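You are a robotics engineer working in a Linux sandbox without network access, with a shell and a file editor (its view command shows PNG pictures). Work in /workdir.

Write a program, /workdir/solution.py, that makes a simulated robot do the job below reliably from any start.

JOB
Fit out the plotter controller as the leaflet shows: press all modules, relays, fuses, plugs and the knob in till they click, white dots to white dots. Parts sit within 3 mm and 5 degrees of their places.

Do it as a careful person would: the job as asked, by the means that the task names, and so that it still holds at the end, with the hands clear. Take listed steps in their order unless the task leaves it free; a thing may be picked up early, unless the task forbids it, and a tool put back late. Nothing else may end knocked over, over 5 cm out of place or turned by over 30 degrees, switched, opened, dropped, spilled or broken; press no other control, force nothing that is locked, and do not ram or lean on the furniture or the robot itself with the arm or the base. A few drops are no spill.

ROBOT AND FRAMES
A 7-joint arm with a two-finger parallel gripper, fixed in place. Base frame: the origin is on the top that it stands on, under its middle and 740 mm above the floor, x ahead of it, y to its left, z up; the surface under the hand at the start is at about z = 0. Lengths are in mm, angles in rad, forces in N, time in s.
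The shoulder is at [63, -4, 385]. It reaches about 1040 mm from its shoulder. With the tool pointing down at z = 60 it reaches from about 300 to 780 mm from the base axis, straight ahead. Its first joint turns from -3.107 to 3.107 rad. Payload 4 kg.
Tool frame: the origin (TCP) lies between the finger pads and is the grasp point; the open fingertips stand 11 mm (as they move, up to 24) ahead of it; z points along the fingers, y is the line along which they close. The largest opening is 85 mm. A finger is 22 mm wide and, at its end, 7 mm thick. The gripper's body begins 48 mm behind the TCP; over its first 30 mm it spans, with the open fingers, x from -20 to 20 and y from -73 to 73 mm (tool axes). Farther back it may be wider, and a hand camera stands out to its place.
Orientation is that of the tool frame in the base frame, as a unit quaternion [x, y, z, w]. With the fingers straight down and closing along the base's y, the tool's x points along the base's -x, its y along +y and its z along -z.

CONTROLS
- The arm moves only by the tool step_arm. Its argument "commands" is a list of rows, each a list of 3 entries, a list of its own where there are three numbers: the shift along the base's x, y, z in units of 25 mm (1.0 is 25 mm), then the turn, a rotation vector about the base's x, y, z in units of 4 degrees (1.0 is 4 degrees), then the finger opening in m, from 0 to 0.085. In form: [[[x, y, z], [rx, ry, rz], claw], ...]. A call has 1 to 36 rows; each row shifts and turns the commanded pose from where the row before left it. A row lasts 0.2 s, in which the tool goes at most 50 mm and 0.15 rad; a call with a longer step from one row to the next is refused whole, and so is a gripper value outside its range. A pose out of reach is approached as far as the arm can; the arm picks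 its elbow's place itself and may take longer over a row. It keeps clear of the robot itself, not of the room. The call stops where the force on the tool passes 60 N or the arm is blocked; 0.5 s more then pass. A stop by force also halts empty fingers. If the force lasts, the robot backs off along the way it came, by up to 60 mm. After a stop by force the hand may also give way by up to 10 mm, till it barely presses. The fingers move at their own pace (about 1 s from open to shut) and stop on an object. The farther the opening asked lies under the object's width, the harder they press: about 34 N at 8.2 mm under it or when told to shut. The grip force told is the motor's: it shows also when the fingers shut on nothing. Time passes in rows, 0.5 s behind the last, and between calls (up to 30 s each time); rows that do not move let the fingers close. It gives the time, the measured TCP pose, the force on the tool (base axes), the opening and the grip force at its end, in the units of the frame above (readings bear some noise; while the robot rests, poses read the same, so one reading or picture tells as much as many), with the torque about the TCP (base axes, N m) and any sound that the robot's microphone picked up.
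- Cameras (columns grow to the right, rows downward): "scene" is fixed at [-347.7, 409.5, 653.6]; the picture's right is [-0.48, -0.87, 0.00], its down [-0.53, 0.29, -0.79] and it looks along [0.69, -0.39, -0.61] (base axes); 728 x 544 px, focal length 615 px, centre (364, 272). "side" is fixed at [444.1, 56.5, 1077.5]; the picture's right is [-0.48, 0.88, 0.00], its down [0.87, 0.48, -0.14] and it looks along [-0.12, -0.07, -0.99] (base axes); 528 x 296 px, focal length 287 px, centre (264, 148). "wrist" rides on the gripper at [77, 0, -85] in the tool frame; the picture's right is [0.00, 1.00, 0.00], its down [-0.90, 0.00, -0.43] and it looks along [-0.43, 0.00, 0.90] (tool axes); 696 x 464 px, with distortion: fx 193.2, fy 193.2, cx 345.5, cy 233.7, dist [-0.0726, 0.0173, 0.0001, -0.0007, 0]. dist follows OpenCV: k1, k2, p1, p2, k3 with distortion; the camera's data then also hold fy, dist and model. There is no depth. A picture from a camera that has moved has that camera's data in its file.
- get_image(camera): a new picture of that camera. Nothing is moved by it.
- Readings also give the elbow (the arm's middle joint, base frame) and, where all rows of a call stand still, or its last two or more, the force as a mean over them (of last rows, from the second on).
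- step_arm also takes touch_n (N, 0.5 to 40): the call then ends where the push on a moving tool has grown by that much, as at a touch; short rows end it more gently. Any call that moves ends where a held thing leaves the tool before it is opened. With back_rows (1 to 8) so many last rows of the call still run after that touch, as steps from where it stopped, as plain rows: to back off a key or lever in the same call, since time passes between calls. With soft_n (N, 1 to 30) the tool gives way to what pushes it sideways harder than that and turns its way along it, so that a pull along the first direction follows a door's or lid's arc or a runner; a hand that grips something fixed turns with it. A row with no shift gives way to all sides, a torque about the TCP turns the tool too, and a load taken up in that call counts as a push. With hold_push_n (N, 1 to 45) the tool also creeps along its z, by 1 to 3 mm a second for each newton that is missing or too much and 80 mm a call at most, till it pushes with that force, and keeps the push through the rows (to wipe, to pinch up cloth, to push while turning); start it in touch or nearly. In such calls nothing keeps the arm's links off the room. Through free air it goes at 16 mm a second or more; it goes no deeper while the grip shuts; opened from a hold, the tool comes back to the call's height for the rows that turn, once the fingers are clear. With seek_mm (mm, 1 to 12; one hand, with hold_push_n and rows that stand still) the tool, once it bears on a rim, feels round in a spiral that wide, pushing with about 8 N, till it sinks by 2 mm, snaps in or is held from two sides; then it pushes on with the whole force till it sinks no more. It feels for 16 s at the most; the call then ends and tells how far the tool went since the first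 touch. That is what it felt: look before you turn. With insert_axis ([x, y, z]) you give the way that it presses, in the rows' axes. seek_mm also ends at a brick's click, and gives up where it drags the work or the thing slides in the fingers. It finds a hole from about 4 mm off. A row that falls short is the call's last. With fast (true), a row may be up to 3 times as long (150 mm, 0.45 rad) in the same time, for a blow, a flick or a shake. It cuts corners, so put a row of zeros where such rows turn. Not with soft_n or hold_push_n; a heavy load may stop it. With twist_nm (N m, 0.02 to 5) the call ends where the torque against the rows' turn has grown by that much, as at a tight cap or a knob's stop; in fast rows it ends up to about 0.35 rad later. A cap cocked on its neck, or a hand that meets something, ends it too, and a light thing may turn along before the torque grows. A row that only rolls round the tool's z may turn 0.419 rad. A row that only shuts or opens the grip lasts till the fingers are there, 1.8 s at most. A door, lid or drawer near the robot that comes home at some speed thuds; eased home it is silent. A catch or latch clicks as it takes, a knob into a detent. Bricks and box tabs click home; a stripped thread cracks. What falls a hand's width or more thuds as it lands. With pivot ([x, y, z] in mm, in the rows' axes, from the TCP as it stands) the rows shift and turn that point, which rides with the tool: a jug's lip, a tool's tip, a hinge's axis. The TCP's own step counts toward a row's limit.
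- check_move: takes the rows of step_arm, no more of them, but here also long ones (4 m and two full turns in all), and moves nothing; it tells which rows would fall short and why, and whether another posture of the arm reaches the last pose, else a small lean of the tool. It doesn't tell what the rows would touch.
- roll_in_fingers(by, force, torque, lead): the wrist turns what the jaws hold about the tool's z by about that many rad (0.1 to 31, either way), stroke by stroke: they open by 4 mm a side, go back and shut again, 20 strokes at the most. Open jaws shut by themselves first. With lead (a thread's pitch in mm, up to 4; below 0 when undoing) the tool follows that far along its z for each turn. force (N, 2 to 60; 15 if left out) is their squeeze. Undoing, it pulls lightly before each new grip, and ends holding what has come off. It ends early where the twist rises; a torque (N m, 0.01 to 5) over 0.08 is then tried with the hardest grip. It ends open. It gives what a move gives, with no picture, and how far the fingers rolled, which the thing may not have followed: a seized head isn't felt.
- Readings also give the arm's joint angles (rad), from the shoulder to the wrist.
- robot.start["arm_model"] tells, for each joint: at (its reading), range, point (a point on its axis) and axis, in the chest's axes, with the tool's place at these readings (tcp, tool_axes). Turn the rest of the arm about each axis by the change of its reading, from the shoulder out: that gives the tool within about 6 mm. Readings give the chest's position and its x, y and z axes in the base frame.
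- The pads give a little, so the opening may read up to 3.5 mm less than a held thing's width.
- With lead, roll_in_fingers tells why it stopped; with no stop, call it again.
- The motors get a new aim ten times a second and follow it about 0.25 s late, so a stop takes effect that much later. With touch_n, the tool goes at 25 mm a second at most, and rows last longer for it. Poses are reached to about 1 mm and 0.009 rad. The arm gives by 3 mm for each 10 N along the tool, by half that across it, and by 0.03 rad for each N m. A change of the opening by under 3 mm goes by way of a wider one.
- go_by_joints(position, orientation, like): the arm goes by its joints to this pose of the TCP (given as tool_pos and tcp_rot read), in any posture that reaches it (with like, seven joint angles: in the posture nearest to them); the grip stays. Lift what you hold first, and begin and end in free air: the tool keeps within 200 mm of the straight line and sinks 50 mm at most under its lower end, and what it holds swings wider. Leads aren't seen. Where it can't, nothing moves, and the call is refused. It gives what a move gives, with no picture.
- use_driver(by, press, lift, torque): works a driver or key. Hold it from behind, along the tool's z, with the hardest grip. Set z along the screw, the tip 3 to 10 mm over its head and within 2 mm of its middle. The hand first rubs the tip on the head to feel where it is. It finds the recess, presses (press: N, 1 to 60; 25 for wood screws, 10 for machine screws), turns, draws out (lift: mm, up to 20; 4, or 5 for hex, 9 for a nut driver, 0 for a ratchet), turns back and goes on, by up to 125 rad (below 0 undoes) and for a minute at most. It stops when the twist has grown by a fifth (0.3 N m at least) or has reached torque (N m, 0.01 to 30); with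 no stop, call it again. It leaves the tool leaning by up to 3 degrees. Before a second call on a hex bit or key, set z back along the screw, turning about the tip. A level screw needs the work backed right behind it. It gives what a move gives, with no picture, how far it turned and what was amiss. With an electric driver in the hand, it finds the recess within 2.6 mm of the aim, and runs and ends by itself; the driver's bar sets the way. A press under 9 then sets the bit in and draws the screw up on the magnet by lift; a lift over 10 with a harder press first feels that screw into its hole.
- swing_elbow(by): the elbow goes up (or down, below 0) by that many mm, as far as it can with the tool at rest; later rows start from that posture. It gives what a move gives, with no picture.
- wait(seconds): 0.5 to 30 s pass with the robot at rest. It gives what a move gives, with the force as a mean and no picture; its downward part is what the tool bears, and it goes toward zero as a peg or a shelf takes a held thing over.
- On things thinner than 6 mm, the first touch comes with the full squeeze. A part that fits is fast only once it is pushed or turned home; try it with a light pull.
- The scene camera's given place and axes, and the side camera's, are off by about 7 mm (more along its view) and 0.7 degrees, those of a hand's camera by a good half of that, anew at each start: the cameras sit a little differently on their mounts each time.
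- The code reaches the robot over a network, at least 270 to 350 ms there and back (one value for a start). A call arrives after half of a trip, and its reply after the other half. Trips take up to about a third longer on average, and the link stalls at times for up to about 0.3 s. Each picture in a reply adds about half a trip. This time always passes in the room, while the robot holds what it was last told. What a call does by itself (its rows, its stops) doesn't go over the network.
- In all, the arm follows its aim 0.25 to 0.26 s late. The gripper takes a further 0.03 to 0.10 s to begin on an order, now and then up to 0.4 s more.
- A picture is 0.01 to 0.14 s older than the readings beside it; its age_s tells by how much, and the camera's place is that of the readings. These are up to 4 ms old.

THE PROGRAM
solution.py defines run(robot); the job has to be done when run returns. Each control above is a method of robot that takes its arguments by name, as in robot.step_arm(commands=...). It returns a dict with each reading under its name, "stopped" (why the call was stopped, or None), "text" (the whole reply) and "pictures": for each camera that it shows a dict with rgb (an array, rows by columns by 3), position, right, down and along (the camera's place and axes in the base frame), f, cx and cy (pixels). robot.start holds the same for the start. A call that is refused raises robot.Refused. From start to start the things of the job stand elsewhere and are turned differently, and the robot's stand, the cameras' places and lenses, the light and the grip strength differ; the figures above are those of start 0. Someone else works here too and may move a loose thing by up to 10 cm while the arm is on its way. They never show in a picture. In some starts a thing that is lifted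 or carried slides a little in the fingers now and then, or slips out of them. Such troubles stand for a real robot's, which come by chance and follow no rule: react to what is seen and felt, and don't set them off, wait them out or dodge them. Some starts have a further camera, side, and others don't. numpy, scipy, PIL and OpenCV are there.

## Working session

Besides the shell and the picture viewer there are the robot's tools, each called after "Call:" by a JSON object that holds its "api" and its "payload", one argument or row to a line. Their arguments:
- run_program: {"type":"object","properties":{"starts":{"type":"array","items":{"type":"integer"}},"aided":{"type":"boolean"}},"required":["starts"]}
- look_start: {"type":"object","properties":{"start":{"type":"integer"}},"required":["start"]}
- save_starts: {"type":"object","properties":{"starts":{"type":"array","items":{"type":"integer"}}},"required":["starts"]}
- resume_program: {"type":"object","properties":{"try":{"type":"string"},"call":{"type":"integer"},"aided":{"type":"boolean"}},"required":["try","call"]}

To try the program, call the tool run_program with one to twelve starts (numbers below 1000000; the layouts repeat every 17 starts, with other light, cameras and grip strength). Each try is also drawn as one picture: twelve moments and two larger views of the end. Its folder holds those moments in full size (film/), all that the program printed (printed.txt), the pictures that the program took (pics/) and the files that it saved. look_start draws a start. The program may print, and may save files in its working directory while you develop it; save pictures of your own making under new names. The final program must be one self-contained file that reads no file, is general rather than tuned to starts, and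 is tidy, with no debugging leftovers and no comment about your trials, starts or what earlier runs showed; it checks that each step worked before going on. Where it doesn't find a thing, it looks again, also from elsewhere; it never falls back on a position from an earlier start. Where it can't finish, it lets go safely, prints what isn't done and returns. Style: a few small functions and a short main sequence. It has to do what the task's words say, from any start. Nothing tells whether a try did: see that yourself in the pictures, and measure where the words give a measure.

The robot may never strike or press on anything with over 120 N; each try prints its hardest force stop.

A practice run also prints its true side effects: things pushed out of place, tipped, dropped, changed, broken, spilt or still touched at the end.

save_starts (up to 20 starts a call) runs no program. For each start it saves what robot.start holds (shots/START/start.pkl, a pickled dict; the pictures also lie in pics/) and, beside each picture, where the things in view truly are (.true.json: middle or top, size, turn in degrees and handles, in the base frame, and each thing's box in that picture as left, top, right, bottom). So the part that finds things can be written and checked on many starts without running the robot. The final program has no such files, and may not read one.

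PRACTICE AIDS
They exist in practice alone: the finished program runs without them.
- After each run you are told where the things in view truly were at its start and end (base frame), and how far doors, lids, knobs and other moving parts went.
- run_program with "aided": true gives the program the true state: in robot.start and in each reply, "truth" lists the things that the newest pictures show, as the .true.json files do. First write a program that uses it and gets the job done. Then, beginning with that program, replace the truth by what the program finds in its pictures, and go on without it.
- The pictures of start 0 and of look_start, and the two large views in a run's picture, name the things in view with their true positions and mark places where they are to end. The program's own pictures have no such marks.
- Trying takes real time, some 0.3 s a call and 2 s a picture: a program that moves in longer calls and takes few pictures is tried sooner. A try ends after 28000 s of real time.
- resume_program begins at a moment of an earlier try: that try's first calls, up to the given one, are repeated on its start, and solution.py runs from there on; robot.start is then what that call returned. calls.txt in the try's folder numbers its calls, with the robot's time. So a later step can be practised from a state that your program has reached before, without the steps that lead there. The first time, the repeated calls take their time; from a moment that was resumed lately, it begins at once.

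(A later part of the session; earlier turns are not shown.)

```bash
cd /workdir && cat src/d_see.py src/e_fit.py src/f_parts.py
```

```text
# ---------------------------------------------------------------- pictures

def tones(rgb):
    """Log brightness, red against green, and yellow against blue."""
    return np.log(np.float32(rgb) + 12) @ np.float32([[1 / 3, 1, 0.5], [1 / 3, -1, 0.5], [1 / 3, 0, -1]])


def sample(image, pixels):
    """The image's values at (..., 2) pixels; zero outside of it."""
    flat = pixels.reshape(-1, 2).astype(np.float32)
    rows = np.resize(flat, (len(flat) // 1024 + 1, 1024, 2))
    values = cv2.remap(image, rows, None, cv2.INTER_LINEAR)
    return values.reshape((-1,) + image.shape[2:])[:len(flat)].reshape(pixels.shape[:-1] + image.shape[2:])


class View:
    """A picture, with the known things that may hide others; for the hand's camera, give the opening and the mount."""

    def __init__(self, picture, opening=None, mount=CAMERA_MOUNT, joints=None):
        axes = np.transpose([picture['right'], picture['down'], picture['along']])
        self.tool = make_pose(Rotation.from_matrix(axes).as_matrix(), picture['position']) @ inverse(CAMERA_MOUNT)
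        self.camera, self.rgb = self.tool @ mount, np.float32(picture['rgb'])
        self.focal = np.array([picture['f'], picture.get('fy', picture['f'])])
        self.centre, self.lens = np.array([picture['cx'], picture['cy']]), np.array(picture.get('dist', np.zeros(5)), float)
        self.free = np.pad(np.ones(self.rgb[4:, 4:, 0].shape, np.uint8), 2)
        self.things, self.joints = [], joints
        if opening is not None:
            solids = hand_model(opening).solids
            self.things.append((Model(solids[:2]), self.tool))
            self.mask(Model(solids[4:]), self.tool)

    def mask(self, model, pose):
        """Leaves out what the model covers."""
        height, width = self.free.shape
        rays = self.rays(grid(np.arange(1.5, height, 4), np.arange(1.5, width, 4))[:, ::-1])
        _, face = model.cast((self.camera - pose)[:3, 3] @ pose[:3, :3], rays @ pose[:3, :3])
        self.free = self.free & cv2.erode(cv2.resize(np.uint8(face < 0).reshape(height // 4, -1), (width, height)), np.ones((5, 5)))

    def rays(self, pixels):
        bent = (np.asarray(pixels, float) - self.centre) / self.focal
        flat = cv2.undistortPointsIter(bent[:, None], np.eye(3), self.lens, None, None, (cv2.TERM_CRITERIA_COUNT, 15, 0))
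        return unit(np.c_[flat[:, 0], np.ones(len(flat))]) @ self.camera[:3, :3].T

    def project(self, points):
        local = (points - self.camera[:3, 3]) @ self.camera[:3, :3]
        x, y = (np.clip(local[..., i] / np.maximum(local[..., 2], 1e-3), -4, 4) for i in (0, 1))
        k1, k2, p1, p2, k3 = self.lens
        square = x * x + y * y
        scale = 1 + square * (k1 + square * (k2 + square * k3)) + 2 * (p1 * y + p2 * x)
        return np.stack([x * scale + p2 * square, y * scale + p1 * square], -1) * self.focal + self.centre

    def shows(self, points):
        return sample(self.free, self.project(points)) > 0


# ---------------------------------------------------------------- finding the large things

def surface(model, spacing, facing=Z):
    """Points on the model as seen from afar, with their tones."""
    across = np.arange(-model.radius, model.radius, spacing)
    slanted = turn(facing, 17)[:3, :3] @ np.c_[np.cross(Y, facing), Y]
    eye = model.middle + 3000 * facing
    rays = unit(model.middle + grid(across, across) @ slanted.T - eye)
    depth, face = model.cast(eye, rays)
    hit = face >= 0
    return eye + depth[hit, None] * rays[hit], tones([COLOURS[model.materials[f // 3]] for f in face[hit]])


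def likeness(points, expected, places, views, step):
    """For each (x, y, yaw), how well the pictures' tones at the points correlate with the expected ones."""
    weights, total, count = np.float32((0.4, 1, 1)), 0, 0
    world = np.float32(apply(flat_pose(places), points))
    for view in views:
        pixels = view.project(world)
        seen = np.float32(sample(view.free, pixels))[..., None]
        blur = max(0.6, 0.3 * step * view.focal[0] / view.camera[2, 3])
        found = sample(cv2.GaussianBlur(tones(view.rgb), (0, 0), blur), pixels)
        number = seen.sum(1, keepdims=True) + 1e-3
        a, b = ((v - (v * seen).sum(1, keepdims=True) / number) * seen * weights for v in (found, expected))
        total, count = total + 2 * (a * b).sum((1, 2)), count + (a * a + b * b).sum((1, 2))
    return total / (count + 0.3 * len(points) * np.var(expected * weights, 0).sum())


def locate(points, expected, places, views, step):
    """The best of the places, refined on ever finer grids."""
    around = grid((-1, 0, 1), (-1, 0, 1), (-0.5, 0, 0.5))
    for keep in (12, 6, 3, 1, 1, 1, 1, 1):
        scores = np.concatenate([likeness(points, expected, some, views, step)
                                 for some in np.array_split(places, len(places) * len(points) // 500000 + 1)])
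        best, step = places[np.argsort(-scores)[:keep]], step * 0.62
        places = (best[:, None] + step * around).reshape(-1, 3)
    return flat_pose(best[0])


def places_in(frame, xs, ys, yaws):
    places = grid(xs, ys, yaws)
    return np.c_[apply(frame, places)[:, :2], places[:, 2] + heading(frame[:3, 0])]


def find_workplace(views):
    """The middle between the two trays, with y away from the robot and toward the leaflet."""
    (flat, flat_tones), (page, page_tones) = surface(WORKPLACE, 24), surface(LEAFLET, 24)
    places = np.concatenate([places_in(turn(Z, yaw), range(-630, 631, 30), range(120, 511, 30), [0]) for yaw in range(0, 360, 6)])
    return locate(np.r_[flat, apply(shift(175 * Y) @ LEAFLET_LEAN, page)], np.r_[flat_tones, page_tones], places, views, 30)


def find_board(views, near):
    places = places_in(near, range(-160, 161, 20), range(-220, 141, 20), range(0, 360, 12))
    return locate(*surface(Model(BOARD.solids + [box('table', 130, 95, (-1, 0))]), 7), places, views, 20)


def find_leaflet(views, workplace):
    points, expected = surface(LEAFLET, 14)
    places = places_in(workplace, range(-220, 221, 20), range(60, 321, 20), range(-16, 17, 8))
    return locate(apply(LEAFLET_LEAN, points), expected, places, views, 20)


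def find_tray(views, near):
    places = places_in(near, range(-120, 121, 20), range(-120, 121, 20), range(-30, 31, 10))
    return locate(*surface(TRAY_SIGHT, 7), places, views, 20)


def find_bin(views, leaflet):
    places = places_in(leaflet, np.arange(-620, -220, 12), np.arange(-420, -180, 16), (-4, 0, 4))
    return locate(*surface(BIN_SIGHT, 7, unit(X + Z)), places, views, 12)


def white_balance(views, leaflet):
    """The gains that make the leaflet's paper grey."""
    points = apply(leaflet, surface(LEAFLET, 10)[0])
    white = np.percentile(np.concatenate([sample(view.rgb, view.project(points))[view.shows(points)] for view in views]), 75, 0)
    return np.float32(np.clip(white.mean() / white, 0.85, 1.15))


# ---------------------------------------------------------------- fitting a model to pictures

CONTRAST = np.float32([[0.33, 0.7, 0.35], [0.33, -0.7, 0.35], [0.33, 0, -0.7]])
FREE = np.eye(6)
FLAT = FREE[[0, 1, 5]]


def blurred(image, sigma):
    return cv2.GaussianBlur(np.float32(image), (0, 0), sigma).reshape(image.shape)


def spread(image, known, sigma):
    """The local mean of the image where it is known, carried on into the rest."""
    both = np.dstack([image * known[..., None], known])
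    both = blurred(both, sigma) + 1e-4 * both.mean((0, 1)) + 1e-12
    return both[..., :-1] / both[..., -1:]


def plausible(seen, own):
    """The colour nearest to the seen one that light, shade and glare can make of a material's own."""
    level, own_level = seen.mean(-1, keepdims=True), own.mean(-1, keepdims=True)
    tint, own_tint = seen - level, own - own_level
    strength = (tint * own_tint).sum(-1, keepdims=True) / ((own_tint ** 2).sum(-1, keepdims=True) + 1)
    level = np.clip(level, 0.5 * own_level - 10, 1.5 * own_level + 25)
    expected = level + np.clip(strength, 0.45, 1.5) * own_tint
    return expected + np.clip(seen - expected, -0.04 * level, 0.04 * level)


class Patch:
    """The part of a view about a point, resampled as if the camera were aimed at it."""

    def __init__(self, view, middle, radius, spacing):
        self.eye, self.spacing = view.camera[:3, 3], spacing
        self.distance, self.along = np.linalg.norm(middle - self.eye), unit(middle - self.eye)
        across = unit(np.cross(self.along, (0.8, 0.5, 0.1)))
        self.axes, steps = np.array([across, np.cross(self.along, across)]), np.arange(-radius, radius + 0.01, spacing)
        points = middle + grid(steps, steps) @ self.axes
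        self.rays, self.shape = unit(points - self.eye), (len(steps), len(steps))
        pixels = view.project(points).reshape(self.shape + (2,))
        self.rgb, self.free = sample(view.rgb, pixels), sample(view.free, pixels) > 0
        self.pixel = spacing / np.linalg.norm(np.diff(pixels, axis=0), axis=2).mean()
        self.hidden_from = np.inf
        for model, pose in view.things:
            self.hidden_from = np.minimum(self.hidden_from, self.cast(model, pose)[0].ravel() + 3)

    def cast(self, model, pose):
        depth, face = model.cast((self.eye - pose[:3, 3]) @ pose[:3, :3], self.rays @ pose[:3, :3])
        return depth.reshape(self.shape), np.where(depth < self.hidden_from, face, -1).reshape(self.shape)

    def draw(self, model, pose, blur):
        """The patch, the model drawn over its background in the best-fitting colours, and the model's depth."""
        depth, face = self.cast(model, pose)
        faces = np.unique(face[face >= 0])
        sigma = np.hypot(blur, 0.8 * self.pixel) / self.spacing
        seen, cover = blurred(self.rgb, blur / self.spacing), blurred(face[..., None] == np.r_[-1, faces], sigma)
        ground = cover[..., :1] * spread(seen, (cover[..., 0] > 0.95) & self.free, sigma + 1.2 / self.spacing)
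        own = np.float32([COLOURS[model.materials[f // 3]] for f in faces]).reshape(-1, 3)
        shares = cover[self.free, 1:]
        colours = np.linalg.solve(shares.T @ shares + 0.5 * np.eye(len(faces)), shares.T @ (seen - ground)[self.free] + 0.5 * own)
        drawn = ground + cover[..., 1:] @ np.float32(plausible(colours, own))
        return seen, drawn, spread(np.where(face < 0, 0, depth - self.distance)[..., None], face >= 0, sigma) + self.distance

    def compare(self, model, pose, blur):
        """The misfit, and the normal equations for a step of the pose."""
        seen, drawn, depth = self.draw(model, pose, blur)
        error = (seen - drawn) @ CONTRAST
        square = (error ** 2).sum(2) / 12 ** 2
        slopes = np.stack(np.gradient(drawn @ CONTRAST, self.spacing, axis=(0, 1)), -1)
        used = self.free & ((slopes ** 2).sum((2, 3)) > 9)
        rays, depth = self.rays[used.ravel()], depth[used]
        pull = slopes[used] @ self.axes
        pull = (pull - (pull @ rays[..., None]) * self.along) * (self.distance / depth)[..., None]
        lever = np.radians(self.eye + depth * rays - pose[:3, 3])
        weight = (1 + square[used]) ** -0.5
        rows = (np.dstack([pull, np.cross(lever[:, None], pull)]) * weight[:, None, None]).reshape(-1, 6)
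        return np.log1p(square[self.free]).sum() * self.spacing ** 2, rows.T @ rows, -rows.T @ (error[used] * weight[:, None]).ravel()


def refine(model, pose, patches, freedom, blurs):
    """The pose that fits the patches best, moved only along the rows of freedom, and its misfit."""
    drift = np.zeros(6)
    for blur in blurs:
        misfit, matrix, vector = (sum(terms) for terms in zip(*(patch.compare(model, pose, blur) for patch in patches)))
        matrix = freedom @ matrix @ freedom.T
        step = np.linalg.solve(matrix + (1e-4 * np.trace(matrix) + 1) * np.eye(len(freedom)), freedom @ vector) @ freedom
        drift = 1.4 * step / max(1, np.abs(step / (1, 1, 1, 5, 5, 5)).max()) + 0.6 * drift * (drift @ vector > 0)
        pose = nudged(pose, drift)
    return pose, misfit


# ---------------------------------------------------------------- the board's marks

def sight_marks(view, board, reach):
    """The marks that are found within reach of where they are expected, and their pixels."""
    step = 0.15 + reach / 40
    wide, narrow = (step * np.arange(-count, count + 1) for count in (int((reach + 3.4) / step), int(3.4 / step)))
    matches = []
    for *mark, radius in MARKS:
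        pixels = view.project(apply(board, mark + grid(wide, wide, [0]))).reshape(len(wide), -1, 2)
        spot = blurred(np.hypot(narrow, narrow[:, None]) < radius, 0.5 / step)
        match = cv2.matchTemplate(sample(view.rgb, pixels)[..., 0], spot, cv2.TM_CCOEFF_NORMED)
        matches.append(np.maximum(match, 0) * view.shows(apply(board, [mark])))
    shifts = grid(*[row(len(matches[0]), step)] * 2, [0])
    together = shifts[sum(cv2.dilate(match, np.ones((5, 5))) ** 4 for match in matches).argmax()]
    matches = np.reshape(matches, (len(MARKS), -1)) * (np.linalg.norm(shifts - together, axis=1) < 3.5)
    good = matches.max(1) > 0.72
    return MARKS[good, :3], view.project(apply(board, (MARKS[:, :3] + shifts[matches.argmax(1)])[good]))


def fit_marks(views, board, mount, calibrate=False):
    """The board's pose and, to calibrate, the camera's true mount, with the marks that bear them out."""
    def changed(step):
        return nudged(board, step[:3] @ FLAT), nudged(mount, step[3:]) if calibrate else mount

    def errors(step):
        pose, camera = changed(step)
        for view in views:
            view.camera = view.tool @ camera
        found = [view.project(apply(pose, marks)) - pixels for view, (marks, pixels) in zip(views, sights)]
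        return np.r_[np.concatenate(found).ravel(), 0.01 * step]

    for reach in (15, 8, 3, 1.5):
        sights = [sight_marks(view, board, reach) for view in views]
        step = least_squares(errors, np.zeros(9 if calibrate else 3), loss='cauchy', f_scale=reach / 5).x
        agree = np.hypot(*errors(step)[:-len(step)].reshape(-1, 2).T) < 1
        board, mount = changed(step)
    return board, mount, np.concatenate([marks for marks, _ in sights])[agree]


# ---------------------------------------------------------------- finding the parts

HUES = dict(green=0.3, orange=0.4, purple=0.12, yellow=0.45, red=0.35, blue=0.45)  # with the least chroma that counts


@dataclass(eq=False)
class Part:
    """A part as seen: how well it matches, and by how much it beats its other poses."""
    kind: Kind
    pose: np.ndarray
    match: float = 1.0
    lead: float = 9.0

    @property
    def sure(self):
        return self.match > 0.56 and self.lead > 3

    @property
    def middle(self):
        return apply(self.pose, [self.kind.model.middle])[0]


def colour_votes(rgb, seen):
    """For a top view in cells of 3 mm: how clearly each cell shows each of the hues, and lastly a dark blob."""
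    level, chroma = np.split(tones(rgb), [1], -1)
    along = chroma @ unit(tones([COLOURS[hue] for hue in HUES])[:, 1:]).T
    hues = np.clip((along - np.float32(list(HUES.values()))) / 0.25, 0, 1) * (along == along.max(-1, keepdims=True))
    narrow, wide = (cv2.morphologyEx(level[..., 0] * seen, cv2.MORPH_CLOSE, cv2.getStructuringElement(cv2.MORPH_ELLIPSE, size))
                    for size in ((3, 3), (17, 17)))
    return np.concatenate([hues, (np.clip((wide - narrow - 0.25) / 0.7, 0, 1) * (1 - hues.max(-1)))[..., None]], -1)


def differs(rgb, earlier, points):
    """Whether the colours at the points are unlike all that an earlier view showed thereabouts."""
    low, high = (sample(bound(tones(earlier.rgb), np.ones((3, 3))), earlier.project(points)) for bound in (cv2.erode, cv2.dilate))
    return np.abs(tones(rgb) - np.clip(tones(rgb), low, high)).sum(-1) > 0.25


def spots(views, frame, spans, before=()):
    """(strength, colour, point) where the views agree on a patch of colour; with earlier views, only on new ones."""
    axes = [np.arange(*span, step) for span, step in zip(spans, (3, 3, 8))]
    points = np.float32(apply(frame, grid(*axes))).reshape(*map(len, axes), 3)
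    votes, weights = 0, 0.03
    for view, earlier in itertools.zip_longest(views, before):
        rgb, seen = sample(view.rgb, view.project(points)), view.shows(points)
        weight = (seen * (250 / np.linalg.norm(points - view.camera[:3, 3], axis=-1)) ** 4)[..., None]
        new = differs(rgb, earlier, points)[..., None] if earlier else True
        votes, weights = votes + weight * colour_votes(rgb, seen) * new, weights + weight
    votes = ndimage.gaussian_filter(votes / weights, (2.2, 2.2, 0, 0))
    peaks = np.argwhere((votes == ndimage.maximum_filter(votes, (11, 11, 9, 1))) & (votes > 0.025))
    return sorted(((votes[x, y, z, hue], [*HUES, 'black'][hue], np.float64(points[x, y, z])) for x, y, z, hue in peaks),
                  key=lambda spot: -spot[0])


def strangeness(rgb, colours):
    """For each pixel and each colour, how badly the pixel goes with a surface of that colour."""
    seen = rgb[..., None, :]
    return np.log1p((((seen - plausible(seen, np.float32(colours))) @ CONTRAST) ** 2).sum(-1) / 8 ** 2)


def edges(image, weak):
    """The direction of the edge at each pixel, as its doubled angle's cosine and sine, faded where it is weak."""
    down, right = np.gradient(blurred(image, 0.6), axis=(0, 1))
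    doubled = np.stack([(down ** 2 - right ** 2).sum(2), 2 * (down * right).sum(2)])
    return doubled / (np.hypot(*doubled) + weak ** 2)


def resting(model, spin, spot):
    """The model, turned by spin, with its middle over the spot and its lowest point level with it."""
    solids = model.boxes(spin)
    lowest = heights(solids.poses, solids.halves)[0].min()
    return shift(spot - np.r_[apply(spin, [model.middle])[0, :2], lowest]) @ spin


def ways_to_lie(model, rests, places, step):
    return [resting(model, turn(Z, yaw) @ turn(X, roll) @ turn(Y, pitch), place)
            for place, (roll, pitch), yaw in itertools.product(places, rests, range(0, 360, step))]


def angle_between(kind, pose, other):
    return min(np.linalg.norm(step_between(pose, other @ turn(Z, spin))[3:]) for spin in kind.spins)


def guesses(kind, views, spot, floor):
    """Rough poses near the spot, for each way to lie, going by the part's colours and edges."""
    model, offsets = kind.model, grid(range(-13, 14), range(-13, 14), (0, TRAY_TOP / 2, TRAY_TOP))
    patches, spectra = [Patch(view, spot, model.radius + 16, (model.radius + 16) / 24) for view in views], []
    for patch in patches:
        patch.hidden_from = np.inf
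        rim = np.r_[patch.rgb[[0, -1], ::5], patch.rgb[::5, [0, -1]].swapaxes(0, 1)].reshape(-1, 3)
        votes = np.sort(strangeness(patch.rgb, rim))[..., 4:5] - strangeness(patch.rgb, [COLOURS[m] for m in model.materials])
        spectra.append(np.fft.rfft2(np.r_[np.moveaxis(votes, 2, 0).clip(-1, 2), 3 * edges(patch.rgb @ CONTRAST, 4)] * patch.free))
    found = []
    for pose in ways_to_lie(model, kind.rests, [np.r_[spot[:2], floor]], 15):
        scores = 0
        for patch, spectrum in zip(patches, spectra):
            masks = patch.cast(model, pose)[1][..., None] // 3 == np.arange(len(model.materials))
            own = np.fft.rfft2(np.r_[np.moveaxis(masks, 2, 0), edges(masks, 0.3)])
            sums = np.fft.fftshift(np.fft.irfft2((spectrum * own.conj()).sum(0), patch.shape))
            scores = scores + sample(np.float32(sums), offsets @ patch.axes[::-1].T / patch.spacing + 24)
        found.append((scores.max(), shift(offsets[scores.argmax()]) @ pose))
    poses = []
    for _, pose in sorted(found, key=lambda entry: -entry[0]):
        wanted = len(poses) < 13 or pose[2, 2] > 0.9 and sum(other[2, 2] > 0.9 for other in poses) < 2
        if wanted and all(angle_between(kind, pose, other) > 50 for other in poses):
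            poses.append(pose)
    return poses


def match_of(model, pose, patches):
    """How much of the detail about the model's place it explains: about 1 at best, 0 or less if it is not there."""
    explained, detail = 0, 1
    for patch in patches:
        seen, drawn, _ = patch.draw(model, pose, 0.7)
        near = (blurred(patch.cast(model, pose)[1] >= 0, 2 / patch.spacing) > 0.1) & patch.free
        bare = spread(seen, ~near & patch.free, 5 / patch.spacing)
        without, left = (np.log1p((((seen - image) @ CONTRAST) ** 2).sum(2) / 12 ** 2)[near].sum() for image in (bare, drawn))
        explained, detail = explained + without - left, detail + without + 0.1 * near.sum()
    return explained / detail


def outline_match(model, pose, patches):
    """The share of the model's outline along which the patches have an edge."""
    outlines = [edges(patch.cast(model, pose)[1][..., None] >= 0, 0.1) * patch.free for patch in patches]
    shared = sum((outline * edges(patch.rgb @ CONTRAST, 3 * patch.spacing)).sum() for outline, patch in zip(outlines, patches))
    return shared / (1 + sum(np.hypot(*outline).sum() for outline in outlines))


def merit(model, pose, misfit, patches):
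    return 30 * match_of(model, pose, patches) - misfit / len(patches) / model.radius


def settled(kind, pose, patches, floor):
    """The pose fitted finely, and its merit; it is flat on the floor or a tray unless leaning fits clearly better."""
    model, blurs = kind.model, (1, 1, 0.7, 0.7, 0.5, 0.5)
    up = max(((turn(X, roll) @ turn(Y, pitch))[2, :3] for roll, pitch in kind.rests), key=lambda way: way @ pose[2, :3])
    spin = make_pose(Rotation.align_vectors([Z], [pose[:3, :3] @ up])[0].as_matrix() @ pose[:3, :3], np.zeros(3))
    middle = apply(pose, [model.middle])[0]
    fits = [refine(model, resting(model, spin, np.r_[middle[:2], floor + rise]), patches, FLAT, blurs) for rise in (0, TRAY_TOP)]
    fits.append(refine(model, pose, patches, FREE, blurs * 2))
    merits = np.array([merit(model, *fit, patches) for fit in fits]) - (0, 0, 4)
    return fits[merits.argmax()][0], merits.max()


def recognise(kind, views, spot, floor=0.0):
    """The part of this kind that best explains the views near the spot."""
    model, poses = kind.model, guesses(kind, views, spot, floor)
    patches = [Patch(view, spot, model.radius + 14, 0.9) for view in views]
    poses = [refine(model, pose, patches, FREE[[0, 1, 2, 5]], (1.5, 1.5, 1))[0] for pose in poses]
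    for keep in (7, 4):
        fits = [refine(model, pose, patches, FREE, (1.5, 1.2, 1, 1, 0.8)) for pose in poses]
        poses = [pose for pose, _ in sorted(fits, key=lambda fit: -merit(model, *fit, patches))[:keep]]
    patches = [Patch(view, apply(poses[0], [model.middle])[0], model.radius + 6, 0.5) for view in views]
    fits = sorted((settled(kind, pose, patches, floor) for pose in poses), key=lambda fit: -fit[1])
    fits += [settled(kind, fits[0][0] @ turn(Z, spin), patches, floor) for spin in (0, 180)]
    (pose, best), *others = sorted(fits, key=lambda fit: -fit[1])
    rival = max((fit[1] for fit in others if angle_between(kind, pose, fit[0]) > 40), default=-np.inf)
    return Part(kind, pose, min(match_of(model, pose, patches), 1.5 * outline_match(model, pose, patches)), best - rival)
```

```bash
cd /workdir && cat src/g_bench.py src/h_grasp.py
```

```text
# ---------------------------------------------------------------- the bench and what is on it

class Bench:
    """What is known about the workplace, and the ways to look at it. Its frame starts at the bin and at the leaflet."""

    def __init__(self, arm):
        self.arm, self.loose, self.fitted, self.trays = arm, [], [], []
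        self.furniture, self.board, self.frame = [], None, None
        self.board_views, self.last_seen, self.unseen = [], None, None

    def things(self, without=None):
        """The models and poses of what lies on the table."""
        things = [(part.kind.model, part.pose) for part in self.loose + self.fitted if part is not without]
        return things + list(zip(TRAYS, self.trays)) + ([] if self.board is None else [(BOARD, self.board)])

    def obstacles(self, without=None, margin=1.0):
        boxes = STAND.boxes() + TABLE.boxes()
        for model, pose in self.furniture:
            boxes += model.hull(pose, 6) if model is LEAFLET else model.boxes(pose, (4, 4, 1))
        for model, pose in self.things(without):
            boxes += model.boxes(pose, 0 if model is BOARD else margin * (1 - np.abs(pose[2, :3])))
        return boxes

    def look(self, without=None):
        view = self.arm.look()
        view.things += self.things(without)
        view.mask(STAND, np.eye(4))
        return view

    def look_at(self, target, distance, slant, earlier=()):
        """A view of the target from about that far and that slant, and from another side than the earlier views."""
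        arm, solid = self.arm, self.obstacles()
        obstacles = solid + self.unseen
        yaw, tilt, bearing, zenith, stretch = grid(range(0, 360, 20), (-35, -20, 0, 20), (-90, -40, 0, 40, 90, 180),
                                                   (10, 25, 40, 55), (1, 1.25, 1.6, 2.1, 3)).T
        toward = (turn(Z, yaw + bearing) @ turn(Y, -zenith))[:, :3, 2]
        axes = (turn(Z, yaw) @ turn(Y, tilt) @ POINTING_DOWN)[:, :3, :3]
        eyes = target + distance * stretch[:, None] * toward
        poses = make_pose(axes, eyes - axes @ arm.mount[:3, 3])
        right, down, along = np.einsum('ni,nij->jn', -toward, axes @ arm.mount[:3, :3])
        costs = 4 * np.log(stretch) + np.abs(zenith - slant) / 25 + np.abs(bearing) / 200
        for view in earlier:
            costs += 4 * np.exp(-(np.linalg.norm(toward - unit(view.camera[:3, 3] - target), axis=1) * 45 / slant) ** 2)
        rows = np.flatnonzero((np.abs(right) < 0.7 * along) & (down > -0.75 * along) & (down < 0.02 * along))
        for some in np.array_split(rows[np.argsort(costs[rows])], 25):
            sight = target + np.linspace(0.3, 1, 15)[:, None, None] * (eyes[some] - target)
            some = some[(obstacles.gaps(arm.hand(), poses[some], 15) >= 15) & (solid.distances(sight).min((0, 2)) > 8)]
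            strains, postures = arm.kinematics.postures(poses[some, None], obstacles, arm.joints)
            total = costs[some] + strains + 0.5 * np.abs(postures - arm.joints).max(1)
            for best in np.argsort(total)[:min(2, np.isfinite(total).sum())]:
                with contextlib.suppress(NoWay):
                    arm.travel(poses[some[best]], postures[best], obstacles)
                    return self.look()
        raise NoWay('no place to look from')

    def look_over(self, targets, distance, slant, vary=False):
        """Views of those targets that can be seen; with vary, each from another side."""
        views = []
        for target in targets:
            with contextlib.suppress(NoWay):
                views.append(self.look_at(target, distance, slant, views if vary else ()))
        if not views:
            raise NoWay('no place to look from')
        return views

    def place_furniture(self, views, workplace):
        leaflet = find_leaflet(views, workplace)
        corner = find_bin(views, leaflet)
        self.frame = leaflet @ shift(apply(inverse(leaflet), [corner[:3, 3]])[0] * X)
        self.furniture = [(LEAFLET, leaflet @ LEAFLET_LEAN), (LEAFLET_STAND, leaflet), (BIN, corner),
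                          (WALLS, make_pose(leaflet[:3, :3], corner[:3, 3]))]
        self.trays = [find_tray(views, workplace @ shift(262 * side * X)) for side in (-1, 1)]

    def explore(self):
        """Finds the furniture, the trays and the board, and calibrates the hand's camera on the board's marks."""
        arm, self.unseen = self.arm, TABLE.boxes(shift(290 * Z))
        first = [View(arm.robot.get_image(camera='scene')['pictures']['scene']), arm.look()]
        arm.glide(shift((360 - arm.pose[2, 3]) * Z) @ arm.aim, pace=30)
        workplace = find_workplace(first + [arm.look()])
        self.furniture = [(WALLS, workplace @ shift((-450, -180, 0)))]
        views = self.look_over(apply(workplace, [-280 * X, 280 * X, 0 * X]), 450, 10)
        workplace = find_workplace(first[:1] + views)
        self.board = find_board(views, workplace)
        self.place_furniture(views, workplace)
        self.unseen = TABLE.boxes(shift(30 * Z))
        self.board_views = self.look_over(apply(self.board, BOARD_SIGHTS), 140, 30, vary=True)
        board, mount, marks = fit_marks(self.board_views, self.board, arm.mount, calibrate=True)
        if len(marks) < 30:
            raise Setback('the board was not found')
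        self.board, arm.mount, gains = board, mount, white_balance(views, self.furniture[0][1])
        for view in views + self.board_views:
            view.camera, view.rgb = view.tool @ mount, view.rgb * gains
        arm.gains = arm.gains * gains
        self.place_furniture(views, workplace)

    def check_board(self, view):
        """Makes sure of the board's pose, looking further if this view does not bear it out; tells whether it did."""
        board, _, marks = fit_marks([view], self.board, self.arm.mount)
        if len(marks) >= 5 and np.abs(apply(board, marks) - apply(self.board, marks)).max() < 1.2:
            return True
        views = self.look_over(apply(self.board, BOARD_SIGHTS[::2]), 170, 20, vary=True)
        board, _, marks = fit_marks(views, self.board, self.arm.mount)
        if len(marks) < 14:
            board, _, marks = fit_marks(views, find_board(views, self.board), self.arm.mount)
        if len(marks) < 14:
            raise Setback('the board was not found')
        move, self.board = board @ inverse(self.board), board
        for part in self.fitted:
            part.pose = move @ part.pose
        for view in self.board_views:
            view.tool, view.camera = move @ view.tool, move @ view.camera
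        return False

    def missing(self, colour):
        known = [part.kind for part in self.loose + self.fitted]
        return [kind for kind in LEAFLET_ORDER if kind.colour == colour and known.count(kind) < len(kind.places)]

    def next_part(self, kind):
        """The loose part of this kind that was noted last; another time, the others come first."""
        parts = [part for part in self.loose if part.kind is kind]
        if not parts:
            raise Setback(f'no {kind.name} was found')
        self.loose.sort(key=lambda part: part is not parts[-1])
        return parts[-1]

    def lose(self, part):
        """Forgets where the part lies, as it is about to be touched."""
        self.loose.remove(part)
        self.last_seen = part.middle

    def is_taken(self, spot, colour):
        """Whether a known part accounts for that colour at the spot."""
        return any(part.kind.model.hull(part.pose).distances(spot)[0] < (9 if colour in (part.kind.colour, 'black') else -2)
                   for part in self.loose + self.fitted)

    def off_board(self, views):
        """The views without the board and the furniture."""
        views = [copy.copy(view) for view in views]
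        for view, (model, pose) in itertools.product(views, self.furniture + [(BOARD, self.board)]):
            view.mask(model, pose)
        for view, part in itertools.product(views, self.fitted):
            view.mask(part.kind.model, part.pose)
        return views

    def inspect(self, spot, colour):
        """The part that best explains a spot of that colour, looked at closely and, while in doubt, from more sides."""
        beyond = BOARD_BASE.hull(self.board).distances(spot * (1, 1, 0) + 10 * Z)[0]
        floors = [0] * int(beyond > -8) + [PCB, PCB + 15] * int(beyond < 0)
        views = self.look_over([spot] * 3, 100, 35, vary=True)
        if beyond > 0:
            closer = spots(self.off_board(views), shift(spot * (1, 1, 0)), ((-60, 61), (-60, 61), (4, 21)))
            spot = min((point for _, hue, point in closer if hue == colour and np.linalg.norm(point - spot) < 28),
                       key=lambda point: np.linalg.norm(point - spot), default=spot)
        kinds = [kind for kind in LEAFLET_ORDER if kind.colour == colour]
        part, floor = max(((recognise(kind, views, spot, floor), floor) for kind in kinds for floor in floors),
                          key=lambda pair: pair[0].match)
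        with contextlib.suppress(NoWay):
            while len(views) < 5 and part.match > 0.3 and not part.sure:
                views.append(self.look_at(part.middle, 100, 45, views))
                part = recognise(part.kind, views, part.middle, floor)
        return part

    def note(self, part):
        """Adds the part to the loose ones, if it is one that is missing and there is room for it where it seems to be."""
        gap = self.obstacles(margin=0).gaps(part.kind.model.boxes(), part.pose[None], 1)[0]
        if part.kind in self.missing(part.kind.colour) and not self.is_taken(part.middle, None) and (
                part.match > 0.68 or part.match > 0.38 and gap > -2.5):
            self.loose.append(part)

    def follow_up(self, found, colours):
        """Inspects the spots until no part of these colours is missing; doubtful finds count last."""
        for colour in colours:
            doubtful = []
            for spot in [spot for _, hue, spot in found if hue == colour and not self.is_taken(spot, colour)][:8]:
                if self.missing(colour) and not self.is_taken(spot, colour):
                    with contextlib.suppress(NoWay):
                        part = self.inspect(spot, colour)
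                        (self.note if part.sure else doubtful.append)(part)
            for part in sorted(doubtful, key=lambda part: -part.match):
                self.note(part)

    def search_table(self, colours):
        views = self.look_over(apply(self.frame, SURVEY + np.random.uniform(-50, 50, 3) * (1, 1, 0)), 250, 15)
        for number, model in enumerate(TRAYS):
            tray = find_tray(views, self.trays[number])
            nearest = sorted(views, key=lambda view: np.linalg.norm((view.camera - tray)[:3, 3]))[:4]
            self.trays[number] = refine(model, tray, [Patch(view, tray[:3, 3], 220, 2) for view in nearest], FLAT, (2,) * 6)[0]
        self.follow_up(spots(self.off_board(views), self.frame, ((0, 1070), (-570, 170), (4, 21))), colours)

    def search_near(self, colour, point):
        frame = shift(point * (1, 1, 0))
        views = self.look_over(apply(frame, [60 * X, 60 * Y, -40 * (X + Y)]), 220, 15)
        self.follow_up(spots(self.off_board(views), frame, ((-170, 171), (-170, 171), (4, 21))), [colour])

    def search_board(self, colour):
        """Looks for a part that fell onto the board, from the places where it was seen empty."""
        views, before = [], []
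        self.check_board(self.look_at(self.board[:3, 3], 170, 20))
        for earlier in self.board_views:
            with contextlib.suppress(NoWay):
                self.arm.travel(earlier.tool, earlier.joints, self.obstacles() + self.unseen)
                views, before = views + [self.look()], before + [earlier]
        for view, part in itertools.product(views, self.fitted):
            view.mask(part.kind.model, part.pose)
        if views:
            self.follow_up(spots(views, self.board, ((-140, 141), (-105, 106), (12, 45)), before), [colour])

    def search(self, kind):
        """Looks for a part that is not accounted for: where one was last seen, on the board, then everywhere."""
        self.arm.set_fingers(85)
        if self.last_seen is not None:
            self.search_near(kind.colour, self.last_seen)
        if kind in self.missing(kind.colour):
            self.search_board(kind.colour)
        if kind in self.missing(kind.colour):
            self.search_table([kind.colour])

    def seats(self, kind):
        """The poses in which a part of this kind may still be fitted."""
        poses = [self.board @ shift((*place, PCB + kind.seat)) for place in kind.places]
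        return [pose @ turn(Z, spin) for pose in poses for spin in kind.spins
                if all(np.linalg.norm((part.pose - pose)[:3, 3]) > 8 for part in self.fitted)]


# ---------------------------------------------------------------- choosing a grasp

HOVER = shift(45 * Z)
SWEEP = 7.0
STEEPEST = 76


@dataclass
class Grasp:
    """The tool's pose in the part's frame, and the part's width between the pads."""
    hold: np.ndarray
    width: float


def lean_of(rise):
    """By how much the tool leans from pointing straight down, for the upward part of its z."""
    return np.degrees(np.arccos(np.clip(-rise, -1, 1)))


@functools.cache
def holds(kind):
    """All ways to hold a part by its first solid or further handles: tool poses, widths, areas under a pad, costs."""
    found = []
    half_turn, pitch, side, depth = grid((0, 180), np.arange(-180, 180, 7.5), range(-12, 13, 2), np.arange(-14, 9, 0.7)).T
    for (_, spans, _), axis in itertools.product((kind.model.solids[0], *kind.more_handles), (0, 1)):
        middle, size = spans.mean(1), np.ptp(spans, axis=1)
        tips = shift(middle) @ turn(Z, half_turn + 90 * (1 - axis)) @ turn(Y, 180 + pitch) @ shift(np.c_[side, 0 * side, depth])
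        face = apply(inverse(tips), middle + size * np.insert(grid(row(12, 1 / 12), row(12, 1 / 12)), axis, 0, 1))
        area = (np.clip(11.5 - np.abs(face[..., 0]), 0, 1) * np.clip(0.5 - face[..., 2], 0, 1)).mean(1) * size.prod() / size[axis]
        poses, good = tips @ shift(-tip_reach(size[axis]) * Z), area > 20
        proud = [solid for solid in kind.model.solids if np.abs(solid[1][axis] - middle[axis]).max() > size[axis] / 2 + 0.6]
        if proud:
            good[good] = Model(proud).boxes().gaps(Model(hand_model(size[axis]).solids[:2]).boxes(), poses[good], 1) >= 1
        costs = 12 / np.sqrt(area + 1) + np.abs(side) / 20
        found.append([each[good] for each in (poses, np.full(len(area), size[axis]), area, costs)])
    return [np.concatenate(each) for each in zip(*found)]


def access(arm, poses, hand, obstacles):
    """For each pose, the cost of coming straight down to it (inf if it cannot be done) and the posture above it."""
    costs, postures = np.full(len(poses), np.inf), np.zeros((len(poses), 7))
    span, gaps = np.linalg.norm(wrist_of(poses), axis=1), np.full(len(poses), 4.0)
    rows = np.flatnonzero((lean_of(poses[:, 2, 2]) < STEEPEST) & (span > 250) & (span < UPPER_ARM + FOREARM))
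    for lift in (0, 12, 45):
        gaps[rows] = np.minimum(gaps[rows], obstacles.gaps(hand, shift(lift * Z) @ poses[rows], 4))
        rows = rows[gaps[rows] > 0.8]
    strains, postures[rows] = arm.kinematics.postures(np.stack([HOVER @ poses[rows], poses[rows]], 1), obstacles, arm.joints)
    costs[rows] = 0.4 * strains + 0.5 / gaps[rows] + lean_of(poses[rows, 2, 2]) / 50
    return costs, postures


def choose_grasp(arm, part, goals, obstacles, firm=False):
    """The best Grasp, if there is one, to carry the part to one of the goals; a firm one will do for pressing it in."""
    poses, widths, areas, costs = holds(part.kind)
    ends = part.pose @ turn(Z, part.kind.spins), np.reshape(goals, (-1, 4, 4))
    first, last = (lean_of(choices[:, 2, :3] @ poses[:, :3, 2].T).min(0, initial=180) for choices in ends)
    usable = (first < STEEPEST) & ((last < 32) & (areas > 35) if firm else last < STEEPEST)
    bounds = np.where(usable, costs + (first + last) / 50 + 0.6, np.inf)
    best, least = None, np.inf
    for some, width in itertools.product(np.array_split(np.argsort(bounds), 60 * np.arange(1, 30) ** 2), np.unique(widths)):
        rows = some[(widths[some] == width) & (bounds[some] < least)]
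        totals = costs[rows]
        for choices in ends:
            if len(rows):
                extra, _ = access(arm, (choices @ poses[rows, None]).reshape(-1, 4, 4), hand_model(width, SWEEP).boxes(), obstacles)
                totals = totals + extra.reshape(len(rows), -1).min(1)
                rows, totals = rows[totals < least], totals[totals < least]
        if len(rows):
            best, least = Grasp(poses[rows[totals.argmin()]], width), totals.min()
    return best


def openness(points, obstacles):
    """How easily the hand gets at things that lie at these points, which are all on one level."""
    near, tall = (obstacles.above(level).distances(points).min(1) for level in (points[0, 2] + 1, 50))
    strain = np.abs(np.hypot(*(points - SHOULDER)[:, :2].T) - 480)
    return np.minimum(near, 60) + np.minimum(tall, 200) / 5 - strain / 6 - 2 * np.maximum(strain - 260, 0)


def free_spots(bench, obstacles):
    """Two open places on the table or a tray, where the hand can lean any way."""
    areas = [apply(bench.frame, grid(range(60, 1000, 15), range(-460, 0, 15), [0]))]
    areas += [apply(tray, grid(range(-85, 86, 15), range(-90, 91, 15), [TRAY_TOP])) for tray in bench.trays]
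    points = np.concatenate(areas)
    scores = np.concatenate([openness(area, obstacles) for area in areas]) - np.linalg.norm(points - bench.arm.pose[:3, 3], axis=1) / 40
    best = points[scores.argmax()]
    return [best, points[(scores - 100 * (np.linalg.norm(points - best, axis=1) < 150)).argmax()]]


def lay_bys(bench, kind, obstacles):
    """Lists of poses to put a part down in for a new grasp, from the most useful to the least."""
    model, places = kind.model, free_spots(bench, obstacles)
    sides = [rest for rest in kind.rests if sum(rest) % 180]
    if (0, 0) in kind.rests:
        yield ways_to_lie(model, [(0, 0)], places, 30)
        lean, lying = 52.5, np.array(ways_to_lie(model, sides, places, 30))
    else:
        # A fuse cannot stand. Lying on top of a fitted driver, it can be taken from the side with the whole of the pads.
        tops = [apply(part.pose, [(0, 2.5, 21.8)])[0] for part in bench.fitted if part.kind is DRIVER] or places
        lean, lying = 67.5, np.array(ways_to_lie(model, sides, tops, 15)) @ shift(-2.7 * Z)
    tools = (shift(apply(lying, [model.spans[0].mean(1)])[:, 0] + 5 * Z) @ turn(Z, heading(lying[:, :3, 2]))
             @ turn(Y, lean) @ POINTING_DOWN @ shift(-22 * Z))
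    yield lying[np.isfinite(access(bench.arm, tools, hand_model(np.ptp(model.spans[0, 0]), SWEEP).boxes(), obstacles)[0])]
    yield ways_to_lie(model, sides, places, 30)
    yield ways_to_lie(model, [(180, 0)], places, 30)


def ways_out(part, obstacles):
    """The shifts by which the part can slide along its floor, those that lead furthest into the open first."""
    solids = part.kind.model.boxes(part.pose)
    lowest = heights(solids.poses, solids.halves)[0].min()
    foot = np.r_[part.middle[:2], min((0, TRAY_TOP, PCB), key=lambda level: abs(lowest - level))]
    shifts = np.arange(0, 91, 3)[:, None, None] * turn(Z, np.arange(0, 360, 10))[:, :3, 0]
    good = obstacles.distances(foot - Z + shifts + 6 * unit(shifts)).min(2) < 0
    for level in (foot[2] + 1, foot[2] + 12):
        gaps = obstacles.above(level).gaps(solids, shift(shifts.reshape(-1, 3)), 1.5).reshape(good.shape)
        good &= gaps > gaps[0] - 0.3
    shifts = shifts[2:][np.logical_and.accumulate(good[2:])]
    return shifts[np.argsort(-openness(foot + shifts, obstacles) + np.random.uniform(0, 3, len(shifts)))] if len(shifts) else []


def choose_drag(arm, part, obstacles):
    """Poses of the shut hand with a fingertip on top of the part, and the shift by which they can drag it."""
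    model, hand = part.kind.model, hand_model(0).boxes()
    middle, up = model.spans[0].mean(1), part.pose[2, :3]
    top = apply(part.pose, [middle + (50 - model.cast(middle + 50 * up, -up[None])[0][0]) * up])[0]
    yaw, pitch, roll = grid(range(0, 360, 10), range(-60, 61, 10), range(-60, 61, 10)).T
    spins = turn(Z, yaw) @ turn(Y, pitch) @ turn(X, roll) @ POINTING_DOWN
    tools = shift(top) @ spins @ shift(np.sign(spins[:, 2, :3].round(3)) * (11, 7, tip_reach(0)))
    costs, _ = access(arm, tools, hand, obstacles)
    tools = tools[np.argsort(costs)[:min(150, np.isfinite(costs).sum())]]
    for way in ways_out(part, obstacles) if len(tools) else ():
        good = np.isfinite(sum(access(arm, shift(share * way) @ tools, hand, obstacles)[0] for share in (0.35, 0.7, 1)))
        if good.any():
            return tools[good], way
    raise NoWay(f'no way to get at the {part.kind.name}')
```

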